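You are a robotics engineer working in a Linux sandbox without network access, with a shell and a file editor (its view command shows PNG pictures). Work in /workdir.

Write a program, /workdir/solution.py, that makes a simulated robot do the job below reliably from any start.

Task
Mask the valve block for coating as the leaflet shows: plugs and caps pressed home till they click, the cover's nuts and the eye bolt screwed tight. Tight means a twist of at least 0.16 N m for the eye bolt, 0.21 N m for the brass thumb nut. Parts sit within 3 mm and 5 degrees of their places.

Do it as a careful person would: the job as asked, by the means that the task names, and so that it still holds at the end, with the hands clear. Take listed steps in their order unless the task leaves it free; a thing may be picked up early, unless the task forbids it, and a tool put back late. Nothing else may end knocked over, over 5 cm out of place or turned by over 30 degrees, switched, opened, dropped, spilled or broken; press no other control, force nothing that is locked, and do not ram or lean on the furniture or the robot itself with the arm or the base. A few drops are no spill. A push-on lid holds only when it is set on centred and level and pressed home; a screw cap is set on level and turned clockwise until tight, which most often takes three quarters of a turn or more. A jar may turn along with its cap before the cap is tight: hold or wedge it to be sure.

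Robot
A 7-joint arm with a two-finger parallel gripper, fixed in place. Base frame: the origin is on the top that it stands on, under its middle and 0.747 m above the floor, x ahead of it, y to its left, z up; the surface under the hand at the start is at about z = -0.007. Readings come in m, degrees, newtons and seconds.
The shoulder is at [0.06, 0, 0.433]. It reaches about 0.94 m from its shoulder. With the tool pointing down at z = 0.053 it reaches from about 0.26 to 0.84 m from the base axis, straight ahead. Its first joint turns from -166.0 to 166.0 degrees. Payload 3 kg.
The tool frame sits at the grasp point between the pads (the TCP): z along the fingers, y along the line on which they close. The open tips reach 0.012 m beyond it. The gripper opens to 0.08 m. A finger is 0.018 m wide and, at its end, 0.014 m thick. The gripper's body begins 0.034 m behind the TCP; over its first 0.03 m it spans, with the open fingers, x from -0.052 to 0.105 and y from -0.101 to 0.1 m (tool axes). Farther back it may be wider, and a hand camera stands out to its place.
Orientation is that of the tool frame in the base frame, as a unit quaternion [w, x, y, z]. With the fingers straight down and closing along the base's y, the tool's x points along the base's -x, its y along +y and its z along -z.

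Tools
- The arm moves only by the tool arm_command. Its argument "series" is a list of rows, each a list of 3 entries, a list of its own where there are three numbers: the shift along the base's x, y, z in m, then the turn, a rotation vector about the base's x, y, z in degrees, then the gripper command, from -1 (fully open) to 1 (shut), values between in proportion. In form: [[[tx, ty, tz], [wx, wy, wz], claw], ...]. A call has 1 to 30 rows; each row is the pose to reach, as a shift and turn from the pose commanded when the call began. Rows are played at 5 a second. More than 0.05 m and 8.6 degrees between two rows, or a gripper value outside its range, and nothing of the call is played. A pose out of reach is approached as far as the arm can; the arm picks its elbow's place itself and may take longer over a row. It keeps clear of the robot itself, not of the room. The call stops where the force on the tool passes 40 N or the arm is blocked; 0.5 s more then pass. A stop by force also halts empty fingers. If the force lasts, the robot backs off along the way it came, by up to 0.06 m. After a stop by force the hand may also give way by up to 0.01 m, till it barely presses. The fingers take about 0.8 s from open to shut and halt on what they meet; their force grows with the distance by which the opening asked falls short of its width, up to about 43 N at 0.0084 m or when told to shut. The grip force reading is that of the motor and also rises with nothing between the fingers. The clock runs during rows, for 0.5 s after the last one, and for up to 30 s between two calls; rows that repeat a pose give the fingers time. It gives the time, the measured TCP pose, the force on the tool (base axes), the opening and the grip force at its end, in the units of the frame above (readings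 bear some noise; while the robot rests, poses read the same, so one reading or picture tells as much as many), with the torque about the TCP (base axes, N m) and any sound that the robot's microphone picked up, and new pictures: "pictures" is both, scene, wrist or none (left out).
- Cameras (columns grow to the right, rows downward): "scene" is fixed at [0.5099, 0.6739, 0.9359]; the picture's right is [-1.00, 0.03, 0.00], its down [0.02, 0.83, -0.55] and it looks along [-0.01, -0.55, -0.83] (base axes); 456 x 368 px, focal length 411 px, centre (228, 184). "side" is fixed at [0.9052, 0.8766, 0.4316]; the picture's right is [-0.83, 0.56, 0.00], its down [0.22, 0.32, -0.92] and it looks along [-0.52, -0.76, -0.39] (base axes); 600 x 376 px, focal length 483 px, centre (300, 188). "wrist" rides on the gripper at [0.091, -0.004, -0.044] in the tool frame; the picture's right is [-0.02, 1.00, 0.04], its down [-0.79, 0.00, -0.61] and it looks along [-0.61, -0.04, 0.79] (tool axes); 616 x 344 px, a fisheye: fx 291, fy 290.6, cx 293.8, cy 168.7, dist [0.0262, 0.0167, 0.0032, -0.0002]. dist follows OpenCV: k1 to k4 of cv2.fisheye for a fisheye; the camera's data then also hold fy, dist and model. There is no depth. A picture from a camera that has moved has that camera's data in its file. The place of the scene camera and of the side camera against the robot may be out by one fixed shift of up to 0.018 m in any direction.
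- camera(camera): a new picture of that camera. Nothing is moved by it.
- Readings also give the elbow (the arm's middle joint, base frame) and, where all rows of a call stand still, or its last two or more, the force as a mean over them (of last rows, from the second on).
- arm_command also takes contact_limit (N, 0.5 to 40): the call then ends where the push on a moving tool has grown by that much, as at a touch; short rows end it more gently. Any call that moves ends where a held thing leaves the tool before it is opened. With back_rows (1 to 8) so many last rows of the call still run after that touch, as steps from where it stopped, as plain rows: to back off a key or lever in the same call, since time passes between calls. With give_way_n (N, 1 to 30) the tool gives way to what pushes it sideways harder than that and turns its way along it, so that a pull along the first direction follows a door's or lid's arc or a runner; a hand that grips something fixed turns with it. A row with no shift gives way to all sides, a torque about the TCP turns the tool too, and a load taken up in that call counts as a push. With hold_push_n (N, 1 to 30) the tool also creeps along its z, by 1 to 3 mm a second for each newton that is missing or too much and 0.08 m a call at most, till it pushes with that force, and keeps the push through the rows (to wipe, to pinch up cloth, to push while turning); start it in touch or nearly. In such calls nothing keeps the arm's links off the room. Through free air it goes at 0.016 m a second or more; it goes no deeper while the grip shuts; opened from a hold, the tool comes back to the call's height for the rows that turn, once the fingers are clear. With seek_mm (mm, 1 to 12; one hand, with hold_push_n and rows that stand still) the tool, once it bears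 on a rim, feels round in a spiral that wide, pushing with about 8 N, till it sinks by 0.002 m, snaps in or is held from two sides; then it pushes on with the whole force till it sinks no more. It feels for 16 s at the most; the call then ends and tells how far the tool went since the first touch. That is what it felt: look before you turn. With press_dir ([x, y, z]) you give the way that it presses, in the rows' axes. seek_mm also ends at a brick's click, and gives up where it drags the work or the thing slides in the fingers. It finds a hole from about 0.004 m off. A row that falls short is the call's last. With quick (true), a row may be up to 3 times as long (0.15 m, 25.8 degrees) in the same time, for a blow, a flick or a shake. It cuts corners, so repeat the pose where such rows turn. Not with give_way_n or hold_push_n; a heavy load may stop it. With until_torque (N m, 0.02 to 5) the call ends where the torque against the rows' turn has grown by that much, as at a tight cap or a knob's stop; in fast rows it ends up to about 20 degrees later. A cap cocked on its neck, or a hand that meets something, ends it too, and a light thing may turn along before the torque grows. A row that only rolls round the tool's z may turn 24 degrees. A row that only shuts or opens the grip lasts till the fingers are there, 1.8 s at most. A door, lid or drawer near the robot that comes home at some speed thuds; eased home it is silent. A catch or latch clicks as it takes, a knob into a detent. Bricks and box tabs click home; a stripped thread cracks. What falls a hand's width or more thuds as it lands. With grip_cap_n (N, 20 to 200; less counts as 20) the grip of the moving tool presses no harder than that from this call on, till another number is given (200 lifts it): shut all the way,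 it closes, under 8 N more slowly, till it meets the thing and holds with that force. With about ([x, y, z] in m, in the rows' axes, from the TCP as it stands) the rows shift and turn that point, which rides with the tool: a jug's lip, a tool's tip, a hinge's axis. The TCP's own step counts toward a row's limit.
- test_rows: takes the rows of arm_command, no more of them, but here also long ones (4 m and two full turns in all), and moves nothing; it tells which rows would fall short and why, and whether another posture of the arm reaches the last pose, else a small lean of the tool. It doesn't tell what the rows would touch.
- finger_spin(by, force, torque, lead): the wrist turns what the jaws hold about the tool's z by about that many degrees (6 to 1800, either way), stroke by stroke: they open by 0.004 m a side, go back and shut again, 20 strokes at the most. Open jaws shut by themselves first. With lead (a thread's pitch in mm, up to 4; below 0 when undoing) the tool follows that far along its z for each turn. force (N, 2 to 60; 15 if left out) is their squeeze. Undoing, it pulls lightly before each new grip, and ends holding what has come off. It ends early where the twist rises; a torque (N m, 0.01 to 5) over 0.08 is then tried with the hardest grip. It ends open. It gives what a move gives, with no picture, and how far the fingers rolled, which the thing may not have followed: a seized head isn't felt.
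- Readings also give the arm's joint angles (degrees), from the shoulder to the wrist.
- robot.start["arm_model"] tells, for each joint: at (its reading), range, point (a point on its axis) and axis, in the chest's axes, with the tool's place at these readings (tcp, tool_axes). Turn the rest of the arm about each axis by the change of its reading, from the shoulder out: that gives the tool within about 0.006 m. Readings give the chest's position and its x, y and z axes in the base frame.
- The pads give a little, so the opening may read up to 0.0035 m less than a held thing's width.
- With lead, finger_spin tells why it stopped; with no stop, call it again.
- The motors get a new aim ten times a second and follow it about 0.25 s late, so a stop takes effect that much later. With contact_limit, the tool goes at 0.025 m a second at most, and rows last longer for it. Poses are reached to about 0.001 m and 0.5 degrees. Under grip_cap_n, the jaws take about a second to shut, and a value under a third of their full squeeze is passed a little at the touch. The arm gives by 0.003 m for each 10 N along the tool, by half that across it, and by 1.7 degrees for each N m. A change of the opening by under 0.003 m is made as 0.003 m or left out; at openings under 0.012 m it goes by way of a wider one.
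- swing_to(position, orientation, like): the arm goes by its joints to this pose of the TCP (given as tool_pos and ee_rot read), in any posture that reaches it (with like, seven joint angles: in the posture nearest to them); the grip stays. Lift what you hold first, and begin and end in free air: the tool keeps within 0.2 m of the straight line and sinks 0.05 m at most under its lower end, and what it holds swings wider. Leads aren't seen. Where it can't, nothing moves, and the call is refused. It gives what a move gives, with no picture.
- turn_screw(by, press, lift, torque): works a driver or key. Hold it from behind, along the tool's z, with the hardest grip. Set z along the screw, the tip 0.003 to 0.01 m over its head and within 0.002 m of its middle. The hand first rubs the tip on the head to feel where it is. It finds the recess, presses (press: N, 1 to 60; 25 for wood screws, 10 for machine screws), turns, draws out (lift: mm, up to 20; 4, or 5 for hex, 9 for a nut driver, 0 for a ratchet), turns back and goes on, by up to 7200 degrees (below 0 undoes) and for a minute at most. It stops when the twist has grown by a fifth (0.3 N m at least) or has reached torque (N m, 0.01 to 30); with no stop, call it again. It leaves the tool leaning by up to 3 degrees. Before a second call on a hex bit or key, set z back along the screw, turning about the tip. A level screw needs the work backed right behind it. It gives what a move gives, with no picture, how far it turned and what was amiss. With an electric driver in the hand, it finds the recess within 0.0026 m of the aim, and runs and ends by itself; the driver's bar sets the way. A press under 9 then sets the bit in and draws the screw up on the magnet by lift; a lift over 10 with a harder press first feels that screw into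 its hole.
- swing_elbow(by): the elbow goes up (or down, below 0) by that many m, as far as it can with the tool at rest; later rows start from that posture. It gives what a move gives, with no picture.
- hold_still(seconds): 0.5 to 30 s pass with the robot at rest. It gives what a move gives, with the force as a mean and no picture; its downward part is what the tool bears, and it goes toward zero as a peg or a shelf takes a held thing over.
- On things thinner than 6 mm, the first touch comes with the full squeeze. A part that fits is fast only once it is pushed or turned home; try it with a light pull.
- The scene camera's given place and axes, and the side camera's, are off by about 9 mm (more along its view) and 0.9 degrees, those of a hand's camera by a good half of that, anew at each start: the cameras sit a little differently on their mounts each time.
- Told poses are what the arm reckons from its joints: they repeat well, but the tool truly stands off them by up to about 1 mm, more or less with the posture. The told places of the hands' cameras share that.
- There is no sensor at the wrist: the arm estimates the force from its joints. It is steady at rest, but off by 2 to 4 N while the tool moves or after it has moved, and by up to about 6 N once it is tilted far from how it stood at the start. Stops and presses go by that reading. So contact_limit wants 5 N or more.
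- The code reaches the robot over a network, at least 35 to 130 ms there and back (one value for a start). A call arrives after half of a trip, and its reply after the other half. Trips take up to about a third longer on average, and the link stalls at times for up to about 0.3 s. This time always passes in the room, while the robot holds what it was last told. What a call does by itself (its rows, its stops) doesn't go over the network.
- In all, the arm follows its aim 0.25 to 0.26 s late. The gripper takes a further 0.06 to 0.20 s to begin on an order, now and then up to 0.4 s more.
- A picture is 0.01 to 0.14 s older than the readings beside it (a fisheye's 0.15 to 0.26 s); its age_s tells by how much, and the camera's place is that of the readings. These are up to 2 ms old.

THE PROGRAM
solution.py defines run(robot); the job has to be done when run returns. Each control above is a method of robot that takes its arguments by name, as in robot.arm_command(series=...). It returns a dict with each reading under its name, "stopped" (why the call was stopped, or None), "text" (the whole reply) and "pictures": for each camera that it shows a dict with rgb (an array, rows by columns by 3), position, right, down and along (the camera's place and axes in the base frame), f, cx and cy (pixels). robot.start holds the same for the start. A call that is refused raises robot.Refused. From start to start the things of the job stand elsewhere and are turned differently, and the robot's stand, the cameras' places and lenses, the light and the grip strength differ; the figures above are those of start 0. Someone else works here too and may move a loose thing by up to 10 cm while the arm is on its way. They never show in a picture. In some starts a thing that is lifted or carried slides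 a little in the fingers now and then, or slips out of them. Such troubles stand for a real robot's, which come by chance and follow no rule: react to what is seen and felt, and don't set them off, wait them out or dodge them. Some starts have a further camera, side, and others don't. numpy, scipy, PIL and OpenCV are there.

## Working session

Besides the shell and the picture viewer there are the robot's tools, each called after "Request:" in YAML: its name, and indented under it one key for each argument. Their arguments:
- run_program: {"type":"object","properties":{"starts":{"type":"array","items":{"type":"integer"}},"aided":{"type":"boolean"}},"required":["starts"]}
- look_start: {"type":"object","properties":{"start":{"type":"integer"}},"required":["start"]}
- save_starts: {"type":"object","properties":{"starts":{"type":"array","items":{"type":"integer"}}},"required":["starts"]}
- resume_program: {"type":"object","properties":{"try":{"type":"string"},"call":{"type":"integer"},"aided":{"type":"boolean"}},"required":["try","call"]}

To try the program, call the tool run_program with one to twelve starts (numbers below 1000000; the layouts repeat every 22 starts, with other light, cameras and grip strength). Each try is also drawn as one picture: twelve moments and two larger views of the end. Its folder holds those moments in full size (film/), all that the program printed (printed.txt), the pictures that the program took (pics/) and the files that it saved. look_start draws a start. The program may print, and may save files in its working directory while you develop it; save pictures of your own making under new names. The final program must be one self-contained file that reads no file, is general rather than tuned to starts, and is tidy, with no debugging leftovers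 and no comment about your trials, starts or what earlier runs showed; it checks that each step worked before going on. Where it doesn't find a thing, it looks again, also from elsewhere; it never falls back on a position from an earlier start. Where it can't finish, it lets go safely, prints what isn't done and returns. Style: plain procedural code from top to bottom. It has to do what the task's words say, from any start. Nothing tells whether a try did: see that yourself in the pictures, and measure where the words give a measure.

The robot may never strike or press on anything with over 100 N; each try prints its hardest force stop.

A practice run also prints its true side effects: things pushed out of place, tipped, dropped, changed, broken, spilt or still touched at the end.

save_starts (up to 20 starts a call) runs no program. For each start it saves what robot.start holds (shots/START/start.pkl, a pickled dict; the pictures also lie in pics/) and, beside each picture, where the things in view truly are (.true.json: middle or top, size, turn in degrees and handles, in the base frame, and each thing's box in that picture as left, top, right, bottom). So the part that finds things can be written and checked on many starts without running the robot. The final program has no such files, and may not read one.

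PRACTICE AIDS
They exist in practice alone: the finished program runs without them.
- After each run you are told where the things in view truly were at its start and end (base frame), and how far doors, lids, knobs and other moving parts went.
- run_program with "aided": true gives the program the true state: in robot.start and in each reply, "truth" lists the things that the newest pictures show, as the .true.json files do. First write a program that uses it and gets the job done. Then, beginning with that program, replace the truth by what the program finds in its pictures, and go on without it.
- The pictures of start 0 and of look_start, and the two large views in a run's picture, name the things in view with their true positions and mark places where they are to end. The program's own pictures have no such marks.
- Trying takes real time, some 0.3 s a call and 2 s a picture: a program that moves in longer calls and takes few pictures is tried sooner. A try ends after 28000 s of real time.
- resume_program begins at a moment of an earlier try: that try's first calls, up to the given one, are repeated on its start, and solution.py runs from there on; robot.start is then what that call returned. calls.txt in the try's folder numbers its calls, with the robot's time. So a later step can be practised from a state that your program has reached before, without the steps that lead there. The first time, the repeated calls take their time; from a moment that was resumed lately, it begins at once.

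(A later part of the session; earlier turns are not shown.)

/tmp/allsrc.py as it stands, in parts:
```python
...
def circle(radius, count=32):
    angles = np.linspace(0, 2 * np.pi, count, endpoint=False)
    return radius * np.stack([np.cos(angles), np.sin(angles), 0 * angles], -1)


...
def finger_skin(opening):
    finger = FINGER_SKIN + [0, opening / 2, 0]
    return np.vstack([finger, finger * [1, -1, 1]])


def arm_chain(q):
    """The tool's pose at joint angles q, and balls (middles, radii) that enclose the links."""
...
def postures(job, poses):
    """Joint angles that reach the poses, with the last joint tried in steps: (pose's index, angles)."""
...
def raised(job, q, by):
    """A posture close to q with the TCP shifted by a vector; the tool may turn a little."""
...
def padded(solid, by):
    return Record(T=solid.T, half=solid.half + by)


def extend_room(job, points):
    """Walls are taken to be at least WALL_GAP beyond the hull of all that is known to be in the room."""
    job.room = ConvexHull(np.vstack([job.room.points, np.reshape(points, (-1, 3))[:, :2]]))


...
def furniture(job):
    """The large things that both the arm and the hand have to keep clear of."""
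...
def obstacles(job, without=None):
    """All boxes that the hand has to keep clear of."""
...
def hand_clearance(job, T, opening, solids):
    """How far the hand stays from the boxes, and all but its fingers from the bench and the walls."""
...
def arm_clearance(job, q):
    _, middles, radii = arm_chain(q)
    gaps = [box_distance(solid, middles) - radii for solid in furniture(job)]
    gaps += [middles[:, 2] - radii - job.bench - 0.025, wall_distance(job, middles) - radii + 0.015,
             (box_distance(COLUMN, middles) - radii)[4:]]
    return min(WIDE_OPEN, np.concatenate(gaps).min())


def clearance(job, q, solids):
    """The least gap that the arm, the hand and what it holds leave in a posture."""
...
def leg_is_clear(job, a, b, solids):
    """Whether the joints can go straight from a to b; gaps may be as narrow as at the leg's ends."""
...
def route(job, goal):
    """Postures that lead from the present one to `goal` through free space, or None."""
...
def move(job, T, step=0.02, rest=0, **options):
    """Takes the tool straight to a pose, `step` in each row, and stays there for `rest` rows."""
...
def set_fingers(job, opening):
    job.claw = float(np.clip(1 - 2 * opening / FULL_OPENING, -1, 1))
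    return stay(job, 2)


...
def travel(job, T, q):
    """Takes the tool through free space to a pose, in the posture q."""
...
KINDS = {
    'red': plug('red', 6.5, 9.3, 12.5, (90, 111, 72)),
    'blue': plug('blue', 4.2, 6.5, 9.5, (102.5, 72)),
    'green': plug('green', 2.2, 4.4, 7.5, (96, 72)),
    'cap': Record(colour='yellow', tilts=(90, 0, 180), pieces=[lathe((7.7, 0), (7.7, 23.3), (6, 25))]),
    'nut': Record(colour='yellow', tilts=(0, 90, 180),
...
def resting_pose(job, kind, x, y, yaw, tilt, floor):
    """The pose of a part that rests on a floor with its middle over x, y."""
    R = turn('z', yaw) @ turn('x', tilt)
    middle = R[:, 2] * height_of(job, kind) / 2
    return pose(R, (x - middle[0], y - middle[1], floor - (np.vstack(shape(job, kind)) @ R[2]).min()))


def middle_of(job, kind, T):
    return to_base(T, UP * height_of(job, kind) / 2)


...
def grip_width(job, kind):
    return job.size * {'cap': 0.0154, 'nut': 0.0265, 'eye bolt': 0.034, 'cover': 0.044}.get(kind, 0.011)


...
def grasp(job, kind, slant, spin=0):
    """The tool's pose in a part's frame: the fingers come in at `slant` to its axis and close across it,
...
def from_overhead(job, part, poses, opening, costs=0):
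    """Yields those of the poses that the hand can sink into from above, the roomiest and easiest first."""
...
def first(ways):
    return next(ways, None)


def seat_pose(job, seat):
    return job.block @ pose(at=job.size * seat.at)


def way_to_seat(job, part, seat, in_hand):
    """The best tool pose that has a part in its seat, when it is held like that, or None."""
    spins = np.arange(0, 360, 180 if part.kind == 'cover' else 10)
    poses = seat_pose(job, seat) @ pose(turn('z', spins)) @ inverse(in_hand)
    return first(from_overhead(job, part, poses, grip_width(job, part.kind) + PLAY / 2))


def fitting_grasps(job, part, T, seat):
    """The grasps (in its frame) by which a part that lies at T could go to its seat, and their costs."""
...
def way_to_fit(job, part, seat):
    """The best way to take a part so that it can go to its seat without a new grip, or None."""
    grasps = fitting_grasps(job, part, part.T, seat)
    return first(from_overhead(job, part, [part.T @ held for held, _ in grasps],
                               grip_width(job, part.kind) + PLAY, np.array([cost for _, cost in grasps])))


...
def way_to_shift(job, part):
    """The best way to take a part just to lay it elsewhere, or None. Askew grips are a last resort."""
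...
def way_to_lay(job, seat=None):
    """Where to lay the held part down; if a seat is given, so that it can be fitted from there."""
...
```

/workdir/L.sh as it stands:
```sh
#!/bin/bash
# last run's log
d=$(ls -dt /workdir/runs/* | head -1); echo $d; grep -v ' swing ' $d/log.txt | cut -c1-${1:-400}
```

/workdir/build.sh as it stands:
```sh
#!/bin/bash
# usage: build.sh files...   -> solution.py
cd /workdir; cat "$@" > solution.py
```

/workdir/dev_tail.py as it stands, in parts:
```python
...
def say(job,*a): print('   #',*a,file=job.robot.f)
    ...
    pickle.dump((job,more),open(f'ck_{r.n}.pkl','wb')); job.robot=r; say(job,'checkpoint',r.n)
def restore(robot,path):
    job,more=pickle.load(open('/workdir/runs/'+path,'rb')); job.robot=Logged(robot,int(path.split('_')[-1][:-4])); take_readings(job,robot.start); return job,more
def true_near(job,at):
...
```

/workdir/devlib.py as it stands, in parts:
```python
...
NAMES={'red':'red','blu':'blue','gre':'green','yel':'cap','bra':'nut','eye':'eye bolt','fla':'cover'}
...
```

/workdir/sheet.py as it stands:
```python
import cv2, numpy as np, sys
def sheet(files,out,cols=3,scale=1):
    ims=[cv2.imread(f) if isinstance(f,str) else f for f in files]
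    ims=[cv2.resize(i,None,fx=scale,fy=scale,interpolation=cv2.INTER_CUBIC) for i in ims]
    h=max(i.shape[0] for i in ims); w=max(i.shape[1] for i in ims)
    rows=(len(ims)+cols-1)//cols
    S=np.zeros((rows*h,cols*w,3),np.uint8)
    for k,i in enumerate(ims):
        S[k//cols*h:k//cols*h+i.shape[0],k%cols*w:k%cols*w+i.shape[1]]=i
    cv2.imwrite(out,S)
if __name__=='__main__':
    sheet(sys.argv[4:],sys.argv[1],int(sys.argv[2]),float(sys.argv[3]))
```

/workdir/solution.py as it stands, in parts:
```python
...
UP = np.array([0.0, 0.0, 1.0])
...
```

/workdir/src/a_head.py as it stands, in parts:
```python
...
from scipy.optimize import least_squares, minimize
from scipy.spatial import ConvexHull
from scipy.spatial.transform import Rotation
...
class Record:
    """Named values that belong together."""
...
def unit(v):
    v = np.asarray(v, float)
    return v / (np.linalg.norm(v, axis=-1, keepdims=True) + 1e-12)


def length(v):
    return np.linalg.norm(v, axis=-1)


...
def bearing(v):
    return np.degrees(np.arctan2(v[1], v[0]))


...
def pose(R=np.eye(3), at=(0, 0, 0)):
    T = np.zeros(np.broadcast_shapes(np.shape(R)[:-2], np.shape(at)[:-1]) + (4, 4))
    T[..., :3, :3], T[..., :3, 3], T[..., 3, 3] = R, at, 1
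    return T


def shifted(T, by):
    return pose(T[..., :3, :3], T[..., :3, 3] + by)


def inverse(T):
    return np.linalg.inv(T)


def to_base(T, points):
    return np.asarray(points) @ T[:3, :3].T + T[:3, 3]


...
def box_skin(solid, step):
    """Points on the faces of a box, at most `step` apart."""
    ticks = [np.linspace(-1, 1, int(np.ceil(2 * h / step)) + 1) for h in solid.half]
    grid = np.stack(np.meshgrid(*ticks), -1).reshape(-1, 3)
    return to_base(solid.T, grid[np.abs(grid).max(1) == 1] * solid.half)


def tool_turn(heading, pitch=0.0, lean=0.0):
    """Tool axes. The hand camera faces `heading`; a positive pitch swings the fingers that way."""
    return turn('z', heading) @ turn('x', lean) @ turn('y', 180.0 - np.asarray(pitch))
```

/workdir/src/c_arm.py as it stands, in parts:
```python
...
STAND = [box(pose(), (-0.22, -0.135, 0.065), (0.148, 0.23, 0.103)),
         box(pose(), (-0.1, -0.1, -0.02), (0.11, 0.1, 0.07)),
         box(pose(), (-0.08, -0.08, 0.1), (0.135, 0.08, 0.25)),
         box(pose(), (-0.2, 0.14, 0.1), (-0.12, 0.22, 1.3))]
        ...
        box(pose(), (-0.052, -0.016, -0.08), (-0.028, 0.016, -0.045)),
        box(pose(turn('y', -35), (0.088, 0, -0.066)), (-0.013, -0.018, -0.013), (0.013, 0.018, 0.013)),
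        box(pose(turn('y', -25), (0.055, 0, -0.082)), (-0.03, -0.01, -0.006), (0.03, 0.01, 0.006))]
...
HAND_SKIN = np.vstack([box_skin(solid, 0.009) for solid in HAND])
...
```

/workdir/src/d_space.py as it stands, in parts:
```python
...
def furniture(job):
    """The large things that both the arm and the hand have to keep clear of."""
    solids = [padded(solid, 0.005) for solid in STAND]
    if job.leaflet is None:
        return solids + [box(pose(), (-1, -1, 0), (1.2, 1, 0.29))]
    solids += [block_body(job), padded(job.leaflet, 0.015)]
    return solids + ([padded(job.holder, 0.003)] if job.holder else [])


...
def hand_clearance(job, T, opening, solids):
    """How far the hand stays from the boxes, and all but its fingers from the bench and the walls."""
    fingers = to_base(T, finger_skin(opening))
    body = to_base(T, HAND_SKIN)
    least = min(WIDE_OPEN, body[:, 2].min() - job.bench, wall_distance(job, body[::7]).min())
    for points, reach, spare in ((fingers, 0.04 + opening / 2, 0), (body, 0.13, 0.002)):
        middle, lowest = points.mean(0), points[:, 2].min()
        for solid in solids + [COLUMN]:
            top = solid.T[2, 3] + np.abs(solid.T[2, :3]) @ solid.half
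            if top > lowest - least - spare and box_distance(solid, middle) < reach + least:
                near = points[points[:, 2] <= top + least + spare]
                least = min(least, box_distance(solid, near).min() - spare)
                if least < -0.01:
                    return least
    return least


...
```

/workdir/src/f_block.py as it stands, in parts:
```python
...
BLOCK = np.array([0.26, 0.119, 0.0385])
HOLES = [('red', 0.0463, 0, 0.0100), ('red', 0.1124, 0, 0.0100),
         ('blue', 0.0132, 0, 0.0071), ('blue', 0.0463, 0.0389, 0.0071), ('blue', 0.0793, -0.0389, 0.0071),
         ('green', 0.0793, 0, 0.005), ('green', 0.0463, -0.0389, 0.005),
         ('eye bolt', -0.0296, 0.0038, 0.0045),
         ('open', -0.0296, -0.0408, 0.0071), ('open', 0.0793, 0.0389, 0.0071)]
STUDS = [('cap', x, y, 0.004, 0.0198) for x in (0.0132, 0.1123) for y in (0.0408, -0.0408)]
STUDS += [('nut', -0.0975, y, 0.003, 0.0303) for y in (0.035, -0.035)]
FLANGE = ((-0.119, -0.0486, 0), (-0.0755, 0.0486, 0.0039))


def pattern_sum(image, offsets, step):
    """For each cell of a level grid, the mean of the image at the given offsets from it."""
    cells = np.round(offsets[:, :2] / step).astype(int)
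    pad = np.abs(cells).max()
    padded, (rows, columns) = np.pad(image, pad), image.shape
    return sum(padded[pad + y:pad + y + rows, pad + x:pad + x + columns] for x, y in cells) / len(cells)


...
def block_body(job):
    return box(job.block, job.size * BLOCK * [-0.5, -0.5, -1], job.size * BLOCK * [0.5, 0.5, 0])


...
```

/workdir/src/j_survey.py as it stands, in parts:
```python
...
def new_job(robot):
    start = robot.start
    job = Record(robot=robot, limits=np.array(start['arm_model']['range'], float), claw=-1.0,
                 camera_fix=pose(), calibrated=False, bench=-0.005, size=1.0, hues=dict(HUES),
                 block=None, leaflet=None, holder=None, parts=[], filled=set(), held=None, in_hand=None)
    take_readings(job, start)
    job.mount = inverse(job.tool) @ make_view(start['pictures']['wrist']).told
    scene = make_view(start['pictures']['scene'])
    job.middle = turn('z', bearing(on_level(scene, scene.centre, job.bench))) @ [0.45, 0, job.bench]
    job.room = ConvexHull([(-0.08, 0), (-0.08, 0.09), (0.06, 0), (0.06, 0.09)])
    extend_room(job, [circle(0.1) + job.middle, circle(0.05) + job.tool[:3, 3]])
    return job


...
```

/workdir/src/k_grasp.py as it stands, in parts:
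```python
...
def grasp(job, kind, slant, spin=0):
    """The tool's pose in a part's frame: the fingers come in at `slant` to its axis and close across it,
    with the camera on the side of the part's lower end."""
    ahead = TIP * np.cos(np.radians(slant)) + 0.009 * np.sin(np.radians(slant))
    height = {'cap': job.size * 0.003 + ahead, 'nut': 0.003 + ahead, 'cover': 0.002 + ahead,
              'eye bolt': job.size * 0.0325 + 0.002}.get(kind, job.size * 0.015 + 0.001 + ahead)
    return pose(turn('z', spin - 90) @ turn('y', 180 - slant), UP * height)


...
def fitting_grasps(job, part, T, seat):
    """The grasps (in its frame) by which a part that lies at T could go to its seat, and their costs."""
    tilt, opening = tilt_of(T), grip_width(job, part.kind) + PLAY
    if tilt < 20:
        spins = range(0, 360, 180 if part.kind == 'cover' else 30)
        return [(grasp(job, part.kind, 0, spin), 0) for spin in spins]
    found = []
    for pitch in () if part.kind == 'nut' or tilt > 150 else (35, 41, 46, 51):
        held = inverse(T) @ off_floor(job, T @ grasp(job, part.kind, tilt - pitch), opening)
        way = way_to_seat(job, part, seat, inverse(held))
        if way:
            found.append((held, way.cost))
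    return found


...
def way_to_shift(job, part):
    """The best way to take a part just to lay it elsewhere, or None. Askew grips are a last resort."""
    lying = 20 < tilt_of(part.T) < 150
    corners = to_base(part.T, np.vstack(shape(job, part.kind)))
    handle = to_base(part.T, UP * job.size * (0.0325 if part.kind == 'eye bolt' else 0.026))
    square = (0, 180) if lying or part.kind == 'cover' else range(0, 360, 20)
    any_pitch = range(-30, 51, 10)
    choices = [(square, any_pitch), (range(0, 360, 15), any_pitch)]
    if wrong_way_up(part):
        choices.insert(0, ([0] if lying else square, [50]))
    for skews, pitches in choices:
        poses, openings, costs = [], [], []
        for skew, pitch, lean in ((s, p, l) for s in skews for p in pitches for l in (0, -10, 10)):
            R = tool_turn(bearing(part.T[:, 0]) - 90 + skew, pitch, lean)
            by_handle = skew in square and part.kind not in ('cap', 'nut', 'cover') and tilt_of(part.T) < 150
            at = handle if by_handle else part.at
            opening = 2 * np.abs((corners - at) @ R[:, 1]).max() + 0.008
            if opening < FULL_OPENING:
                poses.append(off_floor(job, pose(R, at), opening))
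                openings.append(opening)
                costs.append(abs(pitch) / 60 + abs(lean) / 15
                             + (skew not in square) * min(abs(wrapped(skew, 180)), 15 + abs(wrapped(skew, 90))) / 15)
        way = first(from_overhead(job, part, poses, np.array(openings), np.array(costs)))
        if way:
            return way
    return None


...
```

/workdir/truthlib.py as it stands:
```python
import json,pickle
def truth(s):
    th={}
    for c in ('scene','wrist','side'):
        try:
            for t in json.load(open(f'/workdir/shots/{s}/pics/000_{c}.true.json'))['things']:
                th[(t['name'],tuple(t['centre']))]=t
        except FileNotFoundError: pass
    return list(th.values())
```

```bash
cd /workdir && python3 - <<'E'
s=open('src/f_block.py').read()
s=s.replace('''def pattern_sum(''','''# The kinds of part in the leaflet's order, and the height of a part's lower end once it is set in place.
ORDER = {'red': -0.0112, 'blue': -0.0112, 'green': -0.0112, 'cap': 0.0, 'cover': 0.005, 'nut': 0.0263,
         'eye bolt': -0.004}


def list_seats():
    """The places of the parts in their order; `rim` is the height at which a part that misses is stopped."""
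    places = [(kind, x, y, 0, number) for number, (kind, x, y, _) in enumerate(HOLES)]
    places += [(kind, x, y, top, None) for kind, x, y, _, top in STUDS]
    places += [('cover', STUDS[-1][1], 0, STUDS[-1][4], None)]
    return [Record(kind=kind, at=np.array([x, y, ORDER[kind]]), rim=rim, hole=hole)
            for wanted in ORDER for kind, x, y, rim, hole in places if kind == wanted]


def pattern_sum(''',1).replace("0.0039))\n\n\n# The kinds","0.0039))\n# The kinds")
open('src/f_block.py','w').write(s)
E
cat > t7.py <<'E'
# offline planning test
from devlib import *
B=pickle.load(open('blocks.pkl','rb'))
LIM=np.array([[-164,164],[-99,99],[-164,164],[6,174],[-164,164],[-33,179],[-209,119.]])
def mkjob(s,seed=0):
    rng=np.random.default_rng(seed*100+s)
    j=Record(**vars(B[s])); j.bench=j.block[2,3]-j.size*BLOCK[2]; j.limits=LIM; j.held=None; j.opening=.03; j.parts=[]
    j.middle=to_base(j.block,(0,-.08,0)); j.q=np.array([bearing(j.middle),5,0,142,0,33,0.])
    for t in truth(s):
        k=NAMES.get(t['name'][:3])
        if k:
            T=resting_pose(j,k,*t['centre'][:2],t['yaw'] if k=='cover' and seed==0 else rng.uniform(0,360),KINDS[k].tilts[0],j.bench)
            j.parts.append(Record(kind=k,at=middle_of(j,k,T),T=T,seat=None))
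    j.room=ConvexHull([(-0.08, 0), (-0.08, 0.09), (0.06, 0), (0.06, 0.09)])
    extend_room(j, to_base(j.block, circle(1) * [0.22, 0.2, 0] + [0, -0.08, 0]))
    known=np.vstack([p.at for p in j.parts]+[box_skin(block_body(j),1)]); j.worktop=ConvexHull(known[:,:2]); extend_room(j,known)
    return j
def go(j,w):
    r=route(j,w.q); j.q=w.q; return '' if r else '!ROUTE'
if __name__=='__main__':
  for s in eval(sys.argv[1]):
    j=mkjob(s,int(sys.argv[2])); t0=time.time(); out=[]
    for seat in list_seats():
        ps=[p for p in j.parts if p.kind==seat.kind and not p.seat]
        if not ps: out.append('-'); continue
        p=ps[0]; o=seat.kind[:2]
        if not fitting_grasps(j,p,p.T,seat): o+='!SEAT'
        for k in range(3):
            w=way_to_fit(j,p,seat)
            if w or 'SEAT' in o: break
            w=way_to_shift(j,p)
            if not w: o+=f'!SHIFT{p.at.round(2)}'; break
            j.opening=w.opening; o+=go(j,w)
            sk=abs(w.T[:3,1]@p.T[:3,1 if p.kind=='cover' else 2])
            o+='s' if sk<.2 else f'R{np.degrees(np.arcsin(min(sk,1))):.0f}'
            j.held=p; j.in_hand=inverse(w.T)@p.T; j.rest_turn=w.T[:3,:3]; j.opening-=.008
            try: w=way_to_lay(j,seat)
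            except Trouble: o+='!LAY'; w=None; break
            o+=go(j,w); p.T=w.T@j.in_hand; a=middle_of(j,p.kind,p.T); p.T=resting_pose(j,p.kind,a[0],a[1],bearing(p.T[:,0]),KINDS[p.kind].tilts[0],j.bench); p.at=middle_of(j,p.kind,p.T); j.held=None; w=None
        if w:
            j.opening=w.opening; o+=go(j,w); j.held=p; j.in_hand=inverse(w.T)@p.T; j.opening=grip_width(j,p.kind)
            w=way_to_seat(j,p,seat,j.in_hand)
            o+=go(j,w) if w else '!PLACE'
        else: o+='!'
        j.held=None; p.seat=seat; p.T=seat_pose(j,seat); out.append(o)
    print(s,f'r{length(j.block[:2,3]):.2f}',' '.join(out),round(time.time()-t0),flush=True)
E
export OMP_NUM_THREADS=1 OPENBLAS_NUM_THREADS=1; (python3 t7.py "range(0,11)" 0 > /tmp/a.txt 2>&1 & python3 t7.py "range(11,22)" 0 > /tmp/b.txt 2>&1; wait); cat /tmp/a.txt /tmp/b.txt
```

```text
0 r0.57 res re blR15 bls bls grs grs!ROUTE!ROUTE ca caR90!ROUTE!ROUTE cas ca co nu nu eys!ROUTE 19
1 r0.45 res re bls bls bl grs grs ca cas cas caR90 co nu nu!ROUTEs!ROUTE eys 16
2 r0.49 res res!ROUTE bl!ROUTER75 blR78!ROUTE!ROUTE blR77 gr grs!ROUTE!ROUTE cas ca cas cas co nu nu!SHIFT[ 0.66 -0.51  0.  ]! ey 23
3 r0.37 res!ROUTE!ROUTE reR15!ROUTE!ROUTE bl!SEAT! bls blR58!ROUTE!ROUTE grs!ROUTE!ROUTE grR74 ca!SEAT! cas cas!ROUTE ca!SHIFT[ 0.16 -0.08 -0.  ]! co!ROUTE nu nu!SHIFT[ 0.17 -0.12 -0.  ]! ey 18
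4 r0.38 res!ROUTE!ROUTE re bls bl!ROUTE!ROUTE bls!ROUTE!ROUTE grs grs!ROUTE!ROUTE cas cas!ROUTE!ROUTE ca!ROUTEs ca!SHIFT[0.16 0.22 0.  ]! co nu nu eys!ROUTE!ROUTE 22
5 r0.42 re re bl bls bls grs grs cas caR90 caR90 cas!ROUTE co!ROUTE nus nu eyR79 23
6 r0.50 re res bl blR15 bls grs grs cas cas!ROUTE!ROUTE cas ca co nu nus eys 21
7 r0.54 re re bls blR78 bls grs gr cas cas cas cas co nu nus eys 19
8 r0.47 res res bls bls!ROUTE!ROUTE bls grs grs ca cas ca!SHIFT[ 0.16  0.2  -0.  ]! ca co nu nu eys 20
9 r0.44 re res bls bl!SEAT! bl gr!ROUTE!ROUTE gr ca!SEAT! caR59 ca cas co!ROUTEs!ROUTE nus nu ey 16
10 r0.54 res re!SHIFT[0.17 0.13 0.  ]! bls bl blR78 grs grs cas ca cas ca!SHIFT[ 0.18  0.2  -0.  ]! co nus nu!SHIFT[ 0.16 -0.04 -0.  ]! eys 19
11 r0.49 re re bl!SEAT! blR71 bls grR15 grs cas ca caR75 cas co nu nu eys 18
12 r0.56 res res bl!SEAT! bls bls gr gr!ROUTE!ROUTE ca!SEAT! cas ca!ROUTE!ROUTE cas coR15 nu nu eys 13
13 r0.49 re re bls bl!SEAT! bl grs!ROUTE!ROUTE grR15!ROUTE!ROUTE ca!SEAT! cas cas cas co nu nu ey!SHIFT[0.19 0.19 0.  ]! 15
14 r0.54 res res bls blR31 bls grs grs ca cas ca ca co nu nus eyR79 17
15 r0.47 re reR90 bls bls bl gr gr cas cas ca ca cos nu nu eys 14
16 r0.36 reR90 res bl!SEAT! bls bls grs!ROUTE gr!ROUTEs cas cas cas cas co!PLACE nu!PLACE nu eys 22
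17 r0.50 re re bl bl bls gr!SEAT! grR31 ca cas ca cas co nus nu eys 14
18 r0.47 res re bls bls bls grR84 gr cas cas cas ca co nu nu ey 16
19 r0.43 re reR15!ROUTE!ROUTE bls bl!SEAT! bls!ROUTE!ROUTE grs!ROUTE!ROUTE gr caR90 cas ca!ROUTER90 ca!ROUTE!ROUTE co!ROUTE nu nu eys 25
20 r0.56 re re bls bls bls!ROUTE!ROUTE gr gr ca!SEAT! cas cas caR30!ROUTE!ROUTE co nu nu!SHIFT[0.05 0.27 0.  ]! eys 19
21 r0.50 res res bls bls bl gr!ROUTE!ROUTE grR30 cas caR90 cas ca co nu nu eyR15 20
```

```bash
cd /workdir && python3 - <<'E'
s=open('dev_tail.py').read()
s=s.replace("def restore(robot,path):\n    job,more=pickle.load(open('/workdir/runs/'+path,'rb'));","""class Unp(pickle.Unpickler):
    def find_class(s,m,n): return Record if n in('Record','SimpleNamespace') else super().find_class(m,n)
import types
Record.__reduce__=lambda s:(types.SimpleNamespace,(),vars(s))
def restore(robot,path):
    job,more=Unp(open('/workdir/runs/'+path,'rb')).load();""")
open('dev_tail.py','w').write(s)
E
cat > m9.py <<'E'
def run(robot):
    job,_=restore(robot,'013_start0/ck_40.pkl'); job.bench-=.001
    at=np.array([.55,.47,job.bench]); extend_room(job,circle(.15)+at); set_fingers(job,0)
    for pitch,lean in ((0,0),(50,0),(58,0),(66,0),(76,0),(-36,0),(-44,0),(-54,0),(-66,0),(0,25),(0,-25),(0,40),(0,-40),(45,25),(45,-25)):
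        R=tool_turn(np.arange(0,360,10.),pitch,lean); h=-(np.vstack([HAND_SKIN,finger_skin(0)])@R[0][2]).min()
        w=first(from_overhead(job,None,pose(R,at+UP*(h+.002)),0))
        if not w: say(job,'none',pitch,lean); continue
        try: travel(job,w.above,w.q)
        except Trouble as e: say(job,e); continue
        move(job,shifted(w.T,UP*.008)); r=move(job,shifted(w.T,-UP*.03),.002,contact_limit=6)
        h=-(np.vstack([HAND_SKIN,finger_skin(0)])@job.tool[2,:3]).min()
        say(job,'TOUCH',pitch,lean,'model',round(1000*h,1),'found',round(1000*(job.tool[2,3]-job.bench),1),job.force,str(r['stopped'])[:50]); move(job,w.above)
    # plate
    for y in (.19,-.11):
        R=tool_turn(180,50); w=first(from_overhead(job,None,pose(R,(.2,y,.085)),0)); travel(job,w.above,w.q); move(job,w.T)
        r=robot.test_rows(series=[[[-.005*k,0,0],[0,0,0],1] for k in range(1,16)]); say(job,r['text'][:400])
        r=move(job,shifted(w.T,np.array([-.07,0,0])),.003,contact_limit=6); say(job,'PLATE x',to_base(job.tool,finger_skin(0))[:,0].min(),r['stopped']); move(job,w.T); move(job,shifted(w.T,UP*.05))
        job.robot.camera(camera='side');job.robot.camera(camera='wrist')
        r=move(job,shifted(w.T,np.array([-.065,0,.05])),.004,contact_limit=6); T=job.tool
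        r=move(job,shifted(T,-UP*.04),.003,contact_limit=6); say(job,'PLATE z',to_base(job.tool,finger_skin(0))[:,2].min(),r['stopped']); move(job,T); move(job,shifted(w.T,UP*.05))
E
./build.sh src/*.py dev_tail.py m9.py
```

```text
(no output)
```

Request:
resume_program:
  try: "013_start0"
  call: 40

```text
start 0: the program ran to its end; ended at 192 s after 86 calls; force stops 0; side effects: none; picture: runs/021_start0/film.png
truly, at the start (base frame, m): flange cover middle [0.372, 0.278, -0.001], turned -148.0 degrees; red masking plug middle [0.263, 0.058, 0.006], turned -105.0 degrees; red masking plug middle [0.301, 0.184, 0.006], turned -90.0 degrees; blue masking plug middle [0.396, -0.001, 0.002], turned -71.0 degrees; blue masking plug middle [0.535, -0.034, 0.002], turned 147.0 degrees; blue masking plug middle [0.257, -0.032, 0.002], turned 137.0 degrees; green masking plug middle [0.401, -0.2, 0.001], turned -160.0 degrees; green masking plug middle [0.237, -0.189, 0.0], turned -33.0 degrees; yellow stud cap middle [0.352, -0.276, 0.001], turned -134.0 degrees; yellow stud cap middle [0.814, 0.333, 0.001], turned 55.0 degrees; yellow stud cap middle [0.497, 0.243, 0.001], turned 54.0 degrees; yellow stud cap middle [0.478, 0.362, 0.001], turned 35.0 degrees; brass thumb nut middle [0.381, 0.076, 0.002], turned 30.0 degrees; brass thumb nut middle [0.197, -0.25, 0.002], turned 51.0 degrees; eye bolt middle [0.473, -0.091, 0.001], turned 8.0 degrees; valve block middle [0.551, 0.147, 0.027], turned -120.0 degrees
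truly, at the end (base frame, m): flange cover middle [0.372, 0.278, -0.001], turned -148.0 degrees; red masking plug middle [0.263, 0.058, 0.006], turned -105.0 degrees; red masking plug middle [0.301, 0.184, 0.006], turned -90.0 degrees; blue masking plug middle [0.396, -0.001, 0.002], turned -71.0 degrees; blue masking plug middle [0.535, -0.034, 0.002], turned 147.0 degrees; blue masking plug middle [0.257, -0.032, 0.002], turned 137.0 degrees; green masking plug middle [0.401, -0.2, 0.001], turned -160.0 degrees; green masking plug middle [0.237, -0.189, 0.0], turned -33.0 degrees; yellow stud cap middle [0.352, -0.276, 0.001], turned -134.0 degrees; yellow stud cap middle [0.814, 0.333, 0.001], turned 55.0 degrees; yellow stud cap middle [0.497, 0.243, 0.001], turned 54.0 degrees; yellow stud cap middle [0.478, 0.362, 0.001], turned 35.0 degrees; brass thumb nut middle [0.381, 0.076, 0.002], turned 30.0 degrees; brass thumb nut middle [0.197, -0.25, 0.002], turned 51.0 degrees; eye bolt middle [0.473, -0.091, 0.001], turned 8.0 degrees; plug holder middle [0.328, -0.096, 0.004], turned -127.0 degrees
```

```bash
cd /workdir; ./L.sh 420 | grep -E '#|heard|REF'; ls $(ls -dt runs/* | head -1)/pics/ | grep png | tr '\n' ' '
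```

```text
   # TOUCH 0 0 model 12.0 found 11.8 [-0.2  0.3 -1. ] stopped in row 7: the force on the tool changed by
   # TOUCH 50 0 model 38.5 found 40.4 [-1.  -0.6 -1. ] stopped in row 7: the force on the tool changed by
   # TOUCH 58 0 model 53.7 found 55.7 [-0.3  1.7 -1.8] stopped in row 6: the force on the tool changed by
   # TOUCH 66 0 model 68.3 found 70.6 [-1.6  2.5 -2.5] stopped in row 6: the force on the tool changed by
   # TOUCH 76 0 model 86.2 found 88.5 [-0.7  1.4 -2. ] stopped in row 6: the force on the tool changed by
   # TOUCH -36 0 model 15.0 found 14.7 [-1.1 -1.  -2.1] stopped in row 8: the force on the tool changed by
   # TOUCH -44 0 model 14.9 found 14.4 [-1.2  0.3 -1.6] stopped in row 7: the force on the tool changed by
   # TOUCH -54 0 model 15.7 found 15.3 [-1.5  2.3 -2. ] stopped in row 8: the force on the tool changed by
   # none -66 0
   # TOUCH 0 25 model 16.8 found 16.5 [-1.2  0.8 -0.8] stopped in row 7: the force on the tool changed by
   # TOUCH 0 -25 model 16.8 found 16.2 [-1.3  0.3  2.1] stopped in row 8: the force on the tool changed by
   # TOUCH 0 40 model 38.3 found 32.3 [-0.9  0.7  4. ] stopped in row 11: the force on the tool changed b
   # TOUCH 0 -40 model 38.3 found 31.8 [-2.4  0.8  1.5] stopped in row 11: the force on the tool changed b
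   # TOUCH 45 25 model 35.0 found 34.0 [-0.4  0.3  4.4] stopped in row 8: the force on the tool changed by
   # TOUCH 45 -25 model 34.1 found 33.2 [-1.4  1.  -1.8] stopped in row 9: the force on the tool changed by
   # would fall short: row 8, 9, 10, 11, 12, 13, 14, 15 (row 8: the arm would meet the robot's body; short by 0.003 m and 0.0 degrees; no clear posture reaches the last pose from here)
   # PLATE x 0.14829625512369896 None
   # PLATE z 0.10478522967667726 None
   # would fall short: row 8, 9, 10, 11, 12, 13, 14, 15 (row 8: the arm would meet the robot's body; short by 0.003 m and 0.0 degrees; no clear posture reaches the last pose from here)
   # PLATE x 0.14882160507719314 None
   # PLATE z 0.10476846316248473 None
048_wrist.png 134_side.png 135_wrist.png 147_side.png 148_wrist.png 
```

```bash
cd /workdir
cat > ed.py <<'E'
def sub(f,a,b):
    import glob; f=glob.glob(f'/workdir/src/{f}_*.py')[0] if len(f)==1 else f
    s=open(f).read(); assert s.count(a)==1,(f,s.count(a),a); open(f,'w').write(s.replace(a,b))
def redef(f,name,new):
    import glob,re; f=glob.glob(f'/workdir/src/{f}_*.py')[0] if len(f)==1 else f
    s=open(f).read(); a=s.index(f'def {name}('); b=s.index('\n\n\n',a)+3
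    open(f,'w').write(s[:a]+(new.strip('\n')+'\n\n\n' if new.strip() else '')+s[b:])
E
python3 - <<'E'
from ed import *
sub('c',"(-0.013, -0.018, -0.013), (0.013, 0.018, 0.013))","(-0.013, -0.02, -0.015), (0.017, 0.02, 0.014))")
sub('d',"padded(solid, 0.005) for solid in STAND","padded(solid, 0.001) for solid in STAND")
sub('d',"(body, 0.13, 0.002)","(body, 0.13, 0.001)")
sub('k',"any_pitch = range(-30, 51, 10)","any_pitch = (-53, -45, -30, -15, 0, 10, 20, 30)")
sub('k',"square, [50]))","square, [-53, -45]))")
sub('k',"(35, 41, 46, 51)","(35, 42, 48, 53)")
sub('k',"'cap': job.size * 0.003 + ahead","'cap': 0.006 + ahead")
E
sed -i 's/    r=route(j,w.q); j.q=w.q; return .*/    r=route(j,w.q); S=obstacles(j); c=[round(1000*clearance(j,q,S)) for q in (j.q,w.q)]; j.q=w.q; return "" if r else f"!ROUTE{c}"/' t7.py
cat > P.sh <<'E'
export OMP_NUM_THREADS=1 OPENBLAS_NUM_THREADS=1; (python3 t7.py "range(0,11)" $1 > /tmp/a.txt 2>&1 & python3 t7.py "range(11,22)" $1 > /tmp/b.txt 2>&1; wait); cat /tmp/a.txt /tmp/b.txt
E
bash P.sh 0
```

```text
0 r0.57 res re blR15 bls bls grs grs ca caR90!ROUTE[26, 21]!ROUTE[21, 20] cas ca co nu nu eys 21
1 r0.45 res re bls bls bl grs grs ca cas cas caR90 co nu nu!ROUTE[25, 12]s!ROUTE[12, 30] eyR79 18
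2 r0.49 res res bls bl!ROUTE[-7, 14]s blR77 grs grs cas ca cas cas co nu nu!SHIFT[ 0.66 -0.51  0.  ]! ey 21
3 r0.37 res!ROUTE[11, 30]!ROUTE[24, 28] reR15!ROUTE[15, 14]!ROUTE[14, 28] bl!SEAT! bls!ROUTE[22, 20] blR58!ROUTE[21, 14]!ROUTE[14, 24] grs grR74!ROUTE[30, 11]!ROUTE[11, 26] cas cas!ROUTE[10, 30]!ROUTE[30, 10] ca!ROUTE[10, 25]s!ROUTE[26, 12]!ROUTE[12, 19] ca!ROUTE[22, 3]R59!ROUTE[3, 28] co!ROUTE[28, 15] nu nu!ROUTE[25, 18]s!ROUTE[18, 25] ey 24
4 r0.38 res re bls bl!ROUTE[18, 1]!ROUTE[1, 20] bls!ROUTE[23, 11]!ROUTE[11, 20] grs grs cass cas!ROUTE[28, 16]!ROUTE[16, 13] cas ca!SHIFT[0.16 0.22 0.  ]! co nu nu eys 17
5 r0.42 re re bl bls bls grs grs cas caR90 cas ca co nus nu eyR79 19
6 r0.50 re res bl blR15 bls grs grs cas cas!ROUTE[28, 17]!ROUTE[17, 21] cas ca co!ROUTE[28, 30] nu nus eys 21
7 r0.54 re re bls blR78 bls grs gr ca cas cas cas co nu nus eys 18
8 r0.47 res res bls bls!ROUTE[24, 19]!ROUTE[19, 22] bls grs grs ca cas ca!ROUTE[16, 2]R72!ROUTE[2, 30] ca co nu nu eys 22
9 r0.44 re res bls bls bl grs gr cas caR80 ca cas co!ROUTE[27, 7]s nus nu ey 18
10 r0.54 res res bls bl blR78 grs grs cas ca cas cas co nus nu!ROUTE[27, 5]s eys 21
11 r0.49 re re bl!SEAT! blR71 bls grR15 grs cas ca caR75 cas co nu nu eys 19
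12 r0.56 res res bls bls bls gr gr cas cas ca!ROUTE[16, 11]!ROUTE[11, 16] cas cos nu nu eys 17
13 r0.49 re re blss!ROUTE[23, 15]!ROUTE[15, 24] bl!ROUTE[24, 11]R67!ROUTE[11, 10] bl grs!ROUTE[28, 12]!ROUTE[12, 25] grR15!ROUTE[27, 21]!ROUTE[21, 25] ca!ROUTE[23, 19]s!ROUTE[19, 30] cas cas cas!ROUTE[28, 13]!ROUTE[13, 21] co nu nu ey!ROUTE[29, 12]R29!ROUTE[15, 30] 28
14 r0.54 res res bls blR31 bls grs grs ca cas ca ca co nu nus eyR79 17
15 r0.47 re reR90 bls bls bl gr gr cas cas ca ca cos nu nu eys 14
16 r0.36 reR90 res blsss! bl bls grs!ROUTE[30, 10] gr!ROUTE[10, 4]s cas cas ca cas co!PLACE nu!PLACE nu eys 21
17 r0.50 re re bl bl bls grs grR31 ca cas ca cas co nus nu eys 18
18 r0.47 res re bls bls!ROUTE[18, 25] bls grR84 gr cas cas cas ca co nu nu ey 16
19 r0.43 re reR15!ROUTE[15, 12]!ROUTE[12, 28] bls!ROUTE[22, 10]!ROUTE[10, 13] bl!SEAT! bls!ROUTE[22, 8]!ROUTE[8, 25] grs!ROUTE[26, 13]!ROUTE[13, 26] gr cas cas caR90 cas co!ROUTE[23, 29] nu nu ey 24
20 r0.56 re re bls bls bls!ROUTE[16, 17]!ROUTE[17, 26] gr gr cas cas cas caR15!ROUTE[12, 18]!ROUTE[18, 27] co nu nus eys 22
21 r0.50 res re!ROUTE[10, 18]s!ROUTE[18, 30] bls!ROUTE[20, 12]!ROUTE[12, 24] bls bl gr!ROUTE[23, 9]!ROUTE[9, 25] grR30 cas caR90 cas ca co nu nu eyR15 19
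```

```bash
cd /workdir && python3 - <<'E'
from ed import *
sub('a',"from scipy.spatial import ConvexHull","from scipy.sparse.csgraph import dijkstra\nfrom scipy.spatial import ConvexHull")
redef('d','route','''
def waypoints(job, ends):
    """Postures by which the arm may get from one end to the other: lifted, drawn back, or tucked in."""
    stops, places = [], [arm_chain(q)[0] for q in ends]
    for q, T in zip(ends, places):
        outward, inward = unit(T[:3, 3] * [1, 1, 0]), job.middle + UP * 0.2 - T[:3, 3]
        stops += [raised(job, q, by) for by in (
            UP * 0.05, UP * 0.1, UP * 0.18, UP * 0.28, -0.06 * T[:3, 2], -0.15 * T[:3, 2], inward / 2, inward,
            0.06 * outward + 0.03 * UP, 0.14 * outward + 0.1 * UP, 0.2 * outward + 0.25 * UP)]
    azimuths = np.linspace(bearing(places[0][:, 3]), bearing(places[1][:, 3]), 3)
    return stops + [np.array([azimuth, 5, 0, 135, 0, 40, q7])
                    for azimuth in azimuths for q7 in np.linspace(ends[0][6], ends[1][6], 3)]


def shortest_way(job, stops, solids):
    """The stops along the shortest chain of clear legs from the first stop to the second, or None."""
    lengths = length(stops[:, None] - stops) + 25
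    clear = np.zeros(lengths.shape, bool)
    while True:
        before = dijkstra(lengths, indices=1, return_predecessors=True)[1]
        if before[0] < 0:
            return None
        chain = [0]
        while chain[-1] != 1:
            chain.append(before[chain[-1]])
        for a, b in zip(chain, chain[1:]):
            clear[a, b] = clear[a, b] or leg_is_clear(job, stops[a], stops[b], solids)
            if not clear[a, b]:
                lengths[a, b] = lengths[b, a] = 0
                break
        else:
            return list(stops[chain[1:]])


def route(job, goal):
    """Postures that lead from the present one to `goal` through free space, or None."""
    solids, ends = obstacles(job), [job.q, goal]
    if leg_is_clear(job, *ends, solids):
        return [goal]
    planned = waypoints(job, ends)
    scattered = np.repeat(planned + 8 * ends, 3, 0)
    scattered = np.clip(job.chance.normal(scattered, 12), job.limits[:, 0] + 5, job.limits[:, 1] - 5)
    for stops in (planned, planned + [q for q in scattered if q[3] > 40]):
        way = shortest_way(job, np.array(ends + [q for q in stops if clearance(job, q, solids) > 0.012]), solids)
        if way:
            return way
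    return None
''')
sub('j',"held=None, in_hand=None)","held=None, in_hand=None,\n                 chance=np.random.default_rng(0))")
sub('t7.py',"j.held=None; j.opening=.03;","j.held=None; j.chance=rng; j.opening=.03;")
E
bash P.sh 0
```

```text
0 r0.57 res re blR15 bls bls grs grs ca caR90 cas ca co nu nu eys 25
1 r0.45 res re bls bls bl grs grs ca cas cas caR90 co nu nus eyR79 24
2 r0.49 res res bls bls blR77 grs grs cas ca cas cas co nu nu!SHIFT[ 0.66 -0.51  0.  ]! ey 28
3 r0.37 res reR15 bl!SEAT! bls blR58 grs grR74 cas cas cas caR59 co nu nus ey 37
4 r0.38 res re bls bl bls grs grs cass cas cas ca!SHIFT[0.16 0.22 0.  ]! co nu nu eys 27
5 r0.42 re re bl bls bls grs grs cas caR90 cas ca co nus nu eyR79 26
6 r0.50 re res bl blR15 bls grs grs cas cas cas ca co nu nus eys 24
7 r0.54 re re bls blR78 bls grs gr ca cas cas cas co nu nus eys 24
8 r0.47 res res bls bls bls grs grs ca cas caR72 ca co nu nu eys 25
9 r0.44 re res bls bls bl grs gr cas caR80 ca cas cos nus nu ey 26
10 r0.54 res res bls bl blR78 grs grs cas ca cas cas co nus nus eys 31
11 r0.49 re re bl!SEAT! blR71 bls grR15 grs cas ca caR75 cas co nu nu eys 24
12 r0.56 res res bls bls bls gr gr cas cas ca cas cos nu nu eys 23
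13 r0.49 re re blss blR67 bl grs grR15 cas cas cas cas co nu nu eyR29 23
14 r0.54 res res bls blR31 bls grs grs ca cas ca ca co nu nus eyR79 25
15 r0.47 re reR90 bls bls bl gr gr cas cas ca ca cos nu nu eys 20
16 r0.36 reR90 res blsss! bl bls grs grs cas cas ca cas co!PLACE nu!PLACE nu eys 31
17 r0.50 re re bl bl bls grs grR31 ca cas ca cas co nus nu eys 21
18 r0.47 res re bls bls bls grR84 gr cas cas cas ca co nu nu ey 23
19 r0.43 re reR15 bls bl!SEAT! bls grs gr cas cas caR90 cas co nu nu ey 27
20 r0.56 re re bls bls bls gr gr cas cas cas caR15 co nu nus eys 25
21 r0.50 res res bls bls bl gr grR30 cas caR90 cas ca co nu nu eyR15 29
```

```bash
cd /workdir && python3 sheet.py v/a.png 3 1.1 shots/{2,4,16}/pics/000_scene.png; cat > t8.py <<'E'
from t7 import *
for s in (2,4,16):
    j=mkjob(s); print(s,'block',j.block[:3,3],bearing(j.block[:,0]),j.size,'holder',j.holder.T[:3,3],j.holder.half,'leaf',j.leaflet.T[:3,3])
    if s==2: print([p.at.round(2).tolist() for p in j.parts])
seat=[x for x in list_seats() if x.kind=='cover'][0]; print(seat_pose(j,seat)[:3,3])
for x in list_seats()[-4:]:
  print(x.kind,seat_pose(j,x)[:3,3])
  for sp in range(0,360,180 if x.kind=='cover' else 20):
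    T=seat_pose(j,x)@grasp(j,x.kind,0,sp); i,q=postures(j,T[None])
    print(' ',sp,len(q),[round(1000*hand_clearance(j,T,.05,[b])) for b in furniture(j)],max([round(1000*arm_clearance(j,a)) for a in q]+[-99]),end='')
  print()
E
python3 t8.py
```

```text
2 block [ 0.4472 -0.1961  0.0323] -36.98269639719694 1.0004783265794992 holder [ 0.564  -0.4243  0.0403] [0.082  0.0105 0.0455] leaf [ 0.7214 -0.0543  0.0985]
[[0.29, -0.01, 0.0], [0.5, -0.48, 0.01], [0.53, -0.55, 0.01], [0.64, -0.57, 0.0], [0.7, -0.4, 0.0], [0.62, -0.39, 0.0], [0.4, -0.33, 0.0], [0.54, -0.62, 0.0], [0.27, -0.2, 0.0], [0.29, -0.34, 0.0], [0.14, -0.18, 0.0], [0.6, -0.57, 0.0], [0.3, -0.23, 0.0], [0.66, -0.51, 0.0], [0.32, -0.42, 0.0]]
4 block [0.3149 0.2212 0.0347] -43.60857904513139 0.9743888643181191 holder [0.5278 0.0394 0.0084] [0.0799 0.0443 0.0102] leaf [0.5662 0.3907 0.0884]
16 block [0.2252 0.2836 0.0378] 43.46127144909883 1.0191174265446805 holder [0.4563 0.4501 0.046 ] [0.0836 0.0107 0.0464] leaf [-0.0301  0.4691  0.095 ]
[0.153  0.2152 0.0429]
cover [0.153  0.2152 0.0429]
  0 64 [-18, 30, 30, 30, 7, 30, 30] 25  180 59 [-18, 30, 30, 30, 7, 30, 30] 25
nut [0.1285 0.2411 0.0646]
  0 76 [-19, 30, 30, 30, 30, 30, 30] 30  20 66 [-19, 30, 30, 30, 30, 30, 30] 30  40 60 [-19, 30, 30, 30, 30, 30, 30] 30  60 63 [-19, 30, 30, 30, 30, 30, 30] 30  80 62 [-14, 30, 30, 30, 30, 30, 30] 30  100 62 [-6, 30, 30, 30, 30, 30, 30] 30  120 63 [1, 30, 30, 30, 30, 30, 30] 30  140 69 [-3, 30, 30, 30, 30, 30, 30] 30  160 75 [-16, 30, 30, 30, 30, 30, 30] 30  180 73 [-19, 30, 30, 30, 30, 30, 30] 30  200 66 [-19, 30, 30, 30, 30, 30, 30] 30  220 62 [-19, 30, 30, 30, 30, 30, 30] 30  240 63 [-19, 30, 30, 30, 30, 30, 30] 30  260 64 [-14, 30, 30, 30, 30, 30, 30] 30  280 69 [-6, 30, 30, 30, 30, 30, 30] 30  300 70 [1, 30, 30, 30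, 30, 30, 30] 30  320 71 [-3, 30, 30, 30, 30, 30, 30] 30  340 75 [-16, 30, 30, 30, 30, 30, 30] 30
nut [0.1776 0.1894 0.0646]
  0 62 [-11, 27, 14, 27, 27, 27, 27] 30  20 56 [-4, 28, 11, 28, 28, 28, 28] 30  40 50 [9, 24, 7, 24, 24, 24, 24] 30  60 49 [8, 30, 29, 30, 30, 30, 30] 30  80 49 [-6, 30, 30, 30, 30, 30, 30] 30  100 49 [-13, 30, 7, 30, 30, 30, 30] 30  120 55 [-16, 30, 5, 30, 30, 30, 30] 30  140 62 [-16, 30, 27, 30, 30, 30, 30] 30  160 61 [-16, 30, 30, 30, 30, 30, 30] 30  180 55 [-11, 30, 16, 30, 30, 30, 30] 30  200 49 [-4, 30, 14, 30, 30, 30, 30] 30  220 49 [9, 27, 10, 27, 27, 27, 27] 30  240 49 [8, 30, 30, 30, 30, 30, 30] 30  260 54 [-6, 30, 30, 30, 30, 30, 30] 30  280 61 [-13, 30, 30, 30, 30, 30, 30] 30  300 62 [-16, 30, 30, 30, 30, 30, 30] 30  320 62 [-16, 30, 30, 30, 30, 30, 30] 30  340 62 [-16, 30, 30, 30, 30, 30, 30] 30
eye bolt [0.2006 0.2657 0.0338]
  0 103 [-2, 30, 30, 30, 19, 30, 30] 30  20 97 [-2, 30, 30, 30, 19, 30, 30] 30  40 95 [19, 30, 30, 30, 19, 30, 30] 30  60 101 [9, 30, 30, 30, 19, 30, 30] 30  80 102 [9, 30, 30, 30, 19, 30, 30] 30  100 103 [9, 30, 30, 30, 19, 30, 30] 30  120 106 [10, 30, 30, 30, 19, 30, 30] 30  140 112 [10, 30, 30, 30, 19, 30, 30] 30  160 115 [-2, 30, 30, 30, 19, 30, 30] 30  180 109 [-2, 30, 30, 30, 19, 30, 30] 30  200 102 [-2, 30, 30, 30, 19, 30, 30] 30  220 103 [20, 30, 30, 30, 19, 30, 30] 30  240 103 [12, 30, 30, 30, 19, 30, 30] 30  260 98 [13, 30, 30, 30, 19, 30, 30] 30  280 99 [12, 30, 30, 30, 19, 30, 30] 30  300 103 [23, 30, 30, 30, 19, 30, 30] 30  320 102 [10, 30, 30, 30, 19, 30, 30] 30  340 103 [-2, 30, 30, 30, 19, 30, 30] 30
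```

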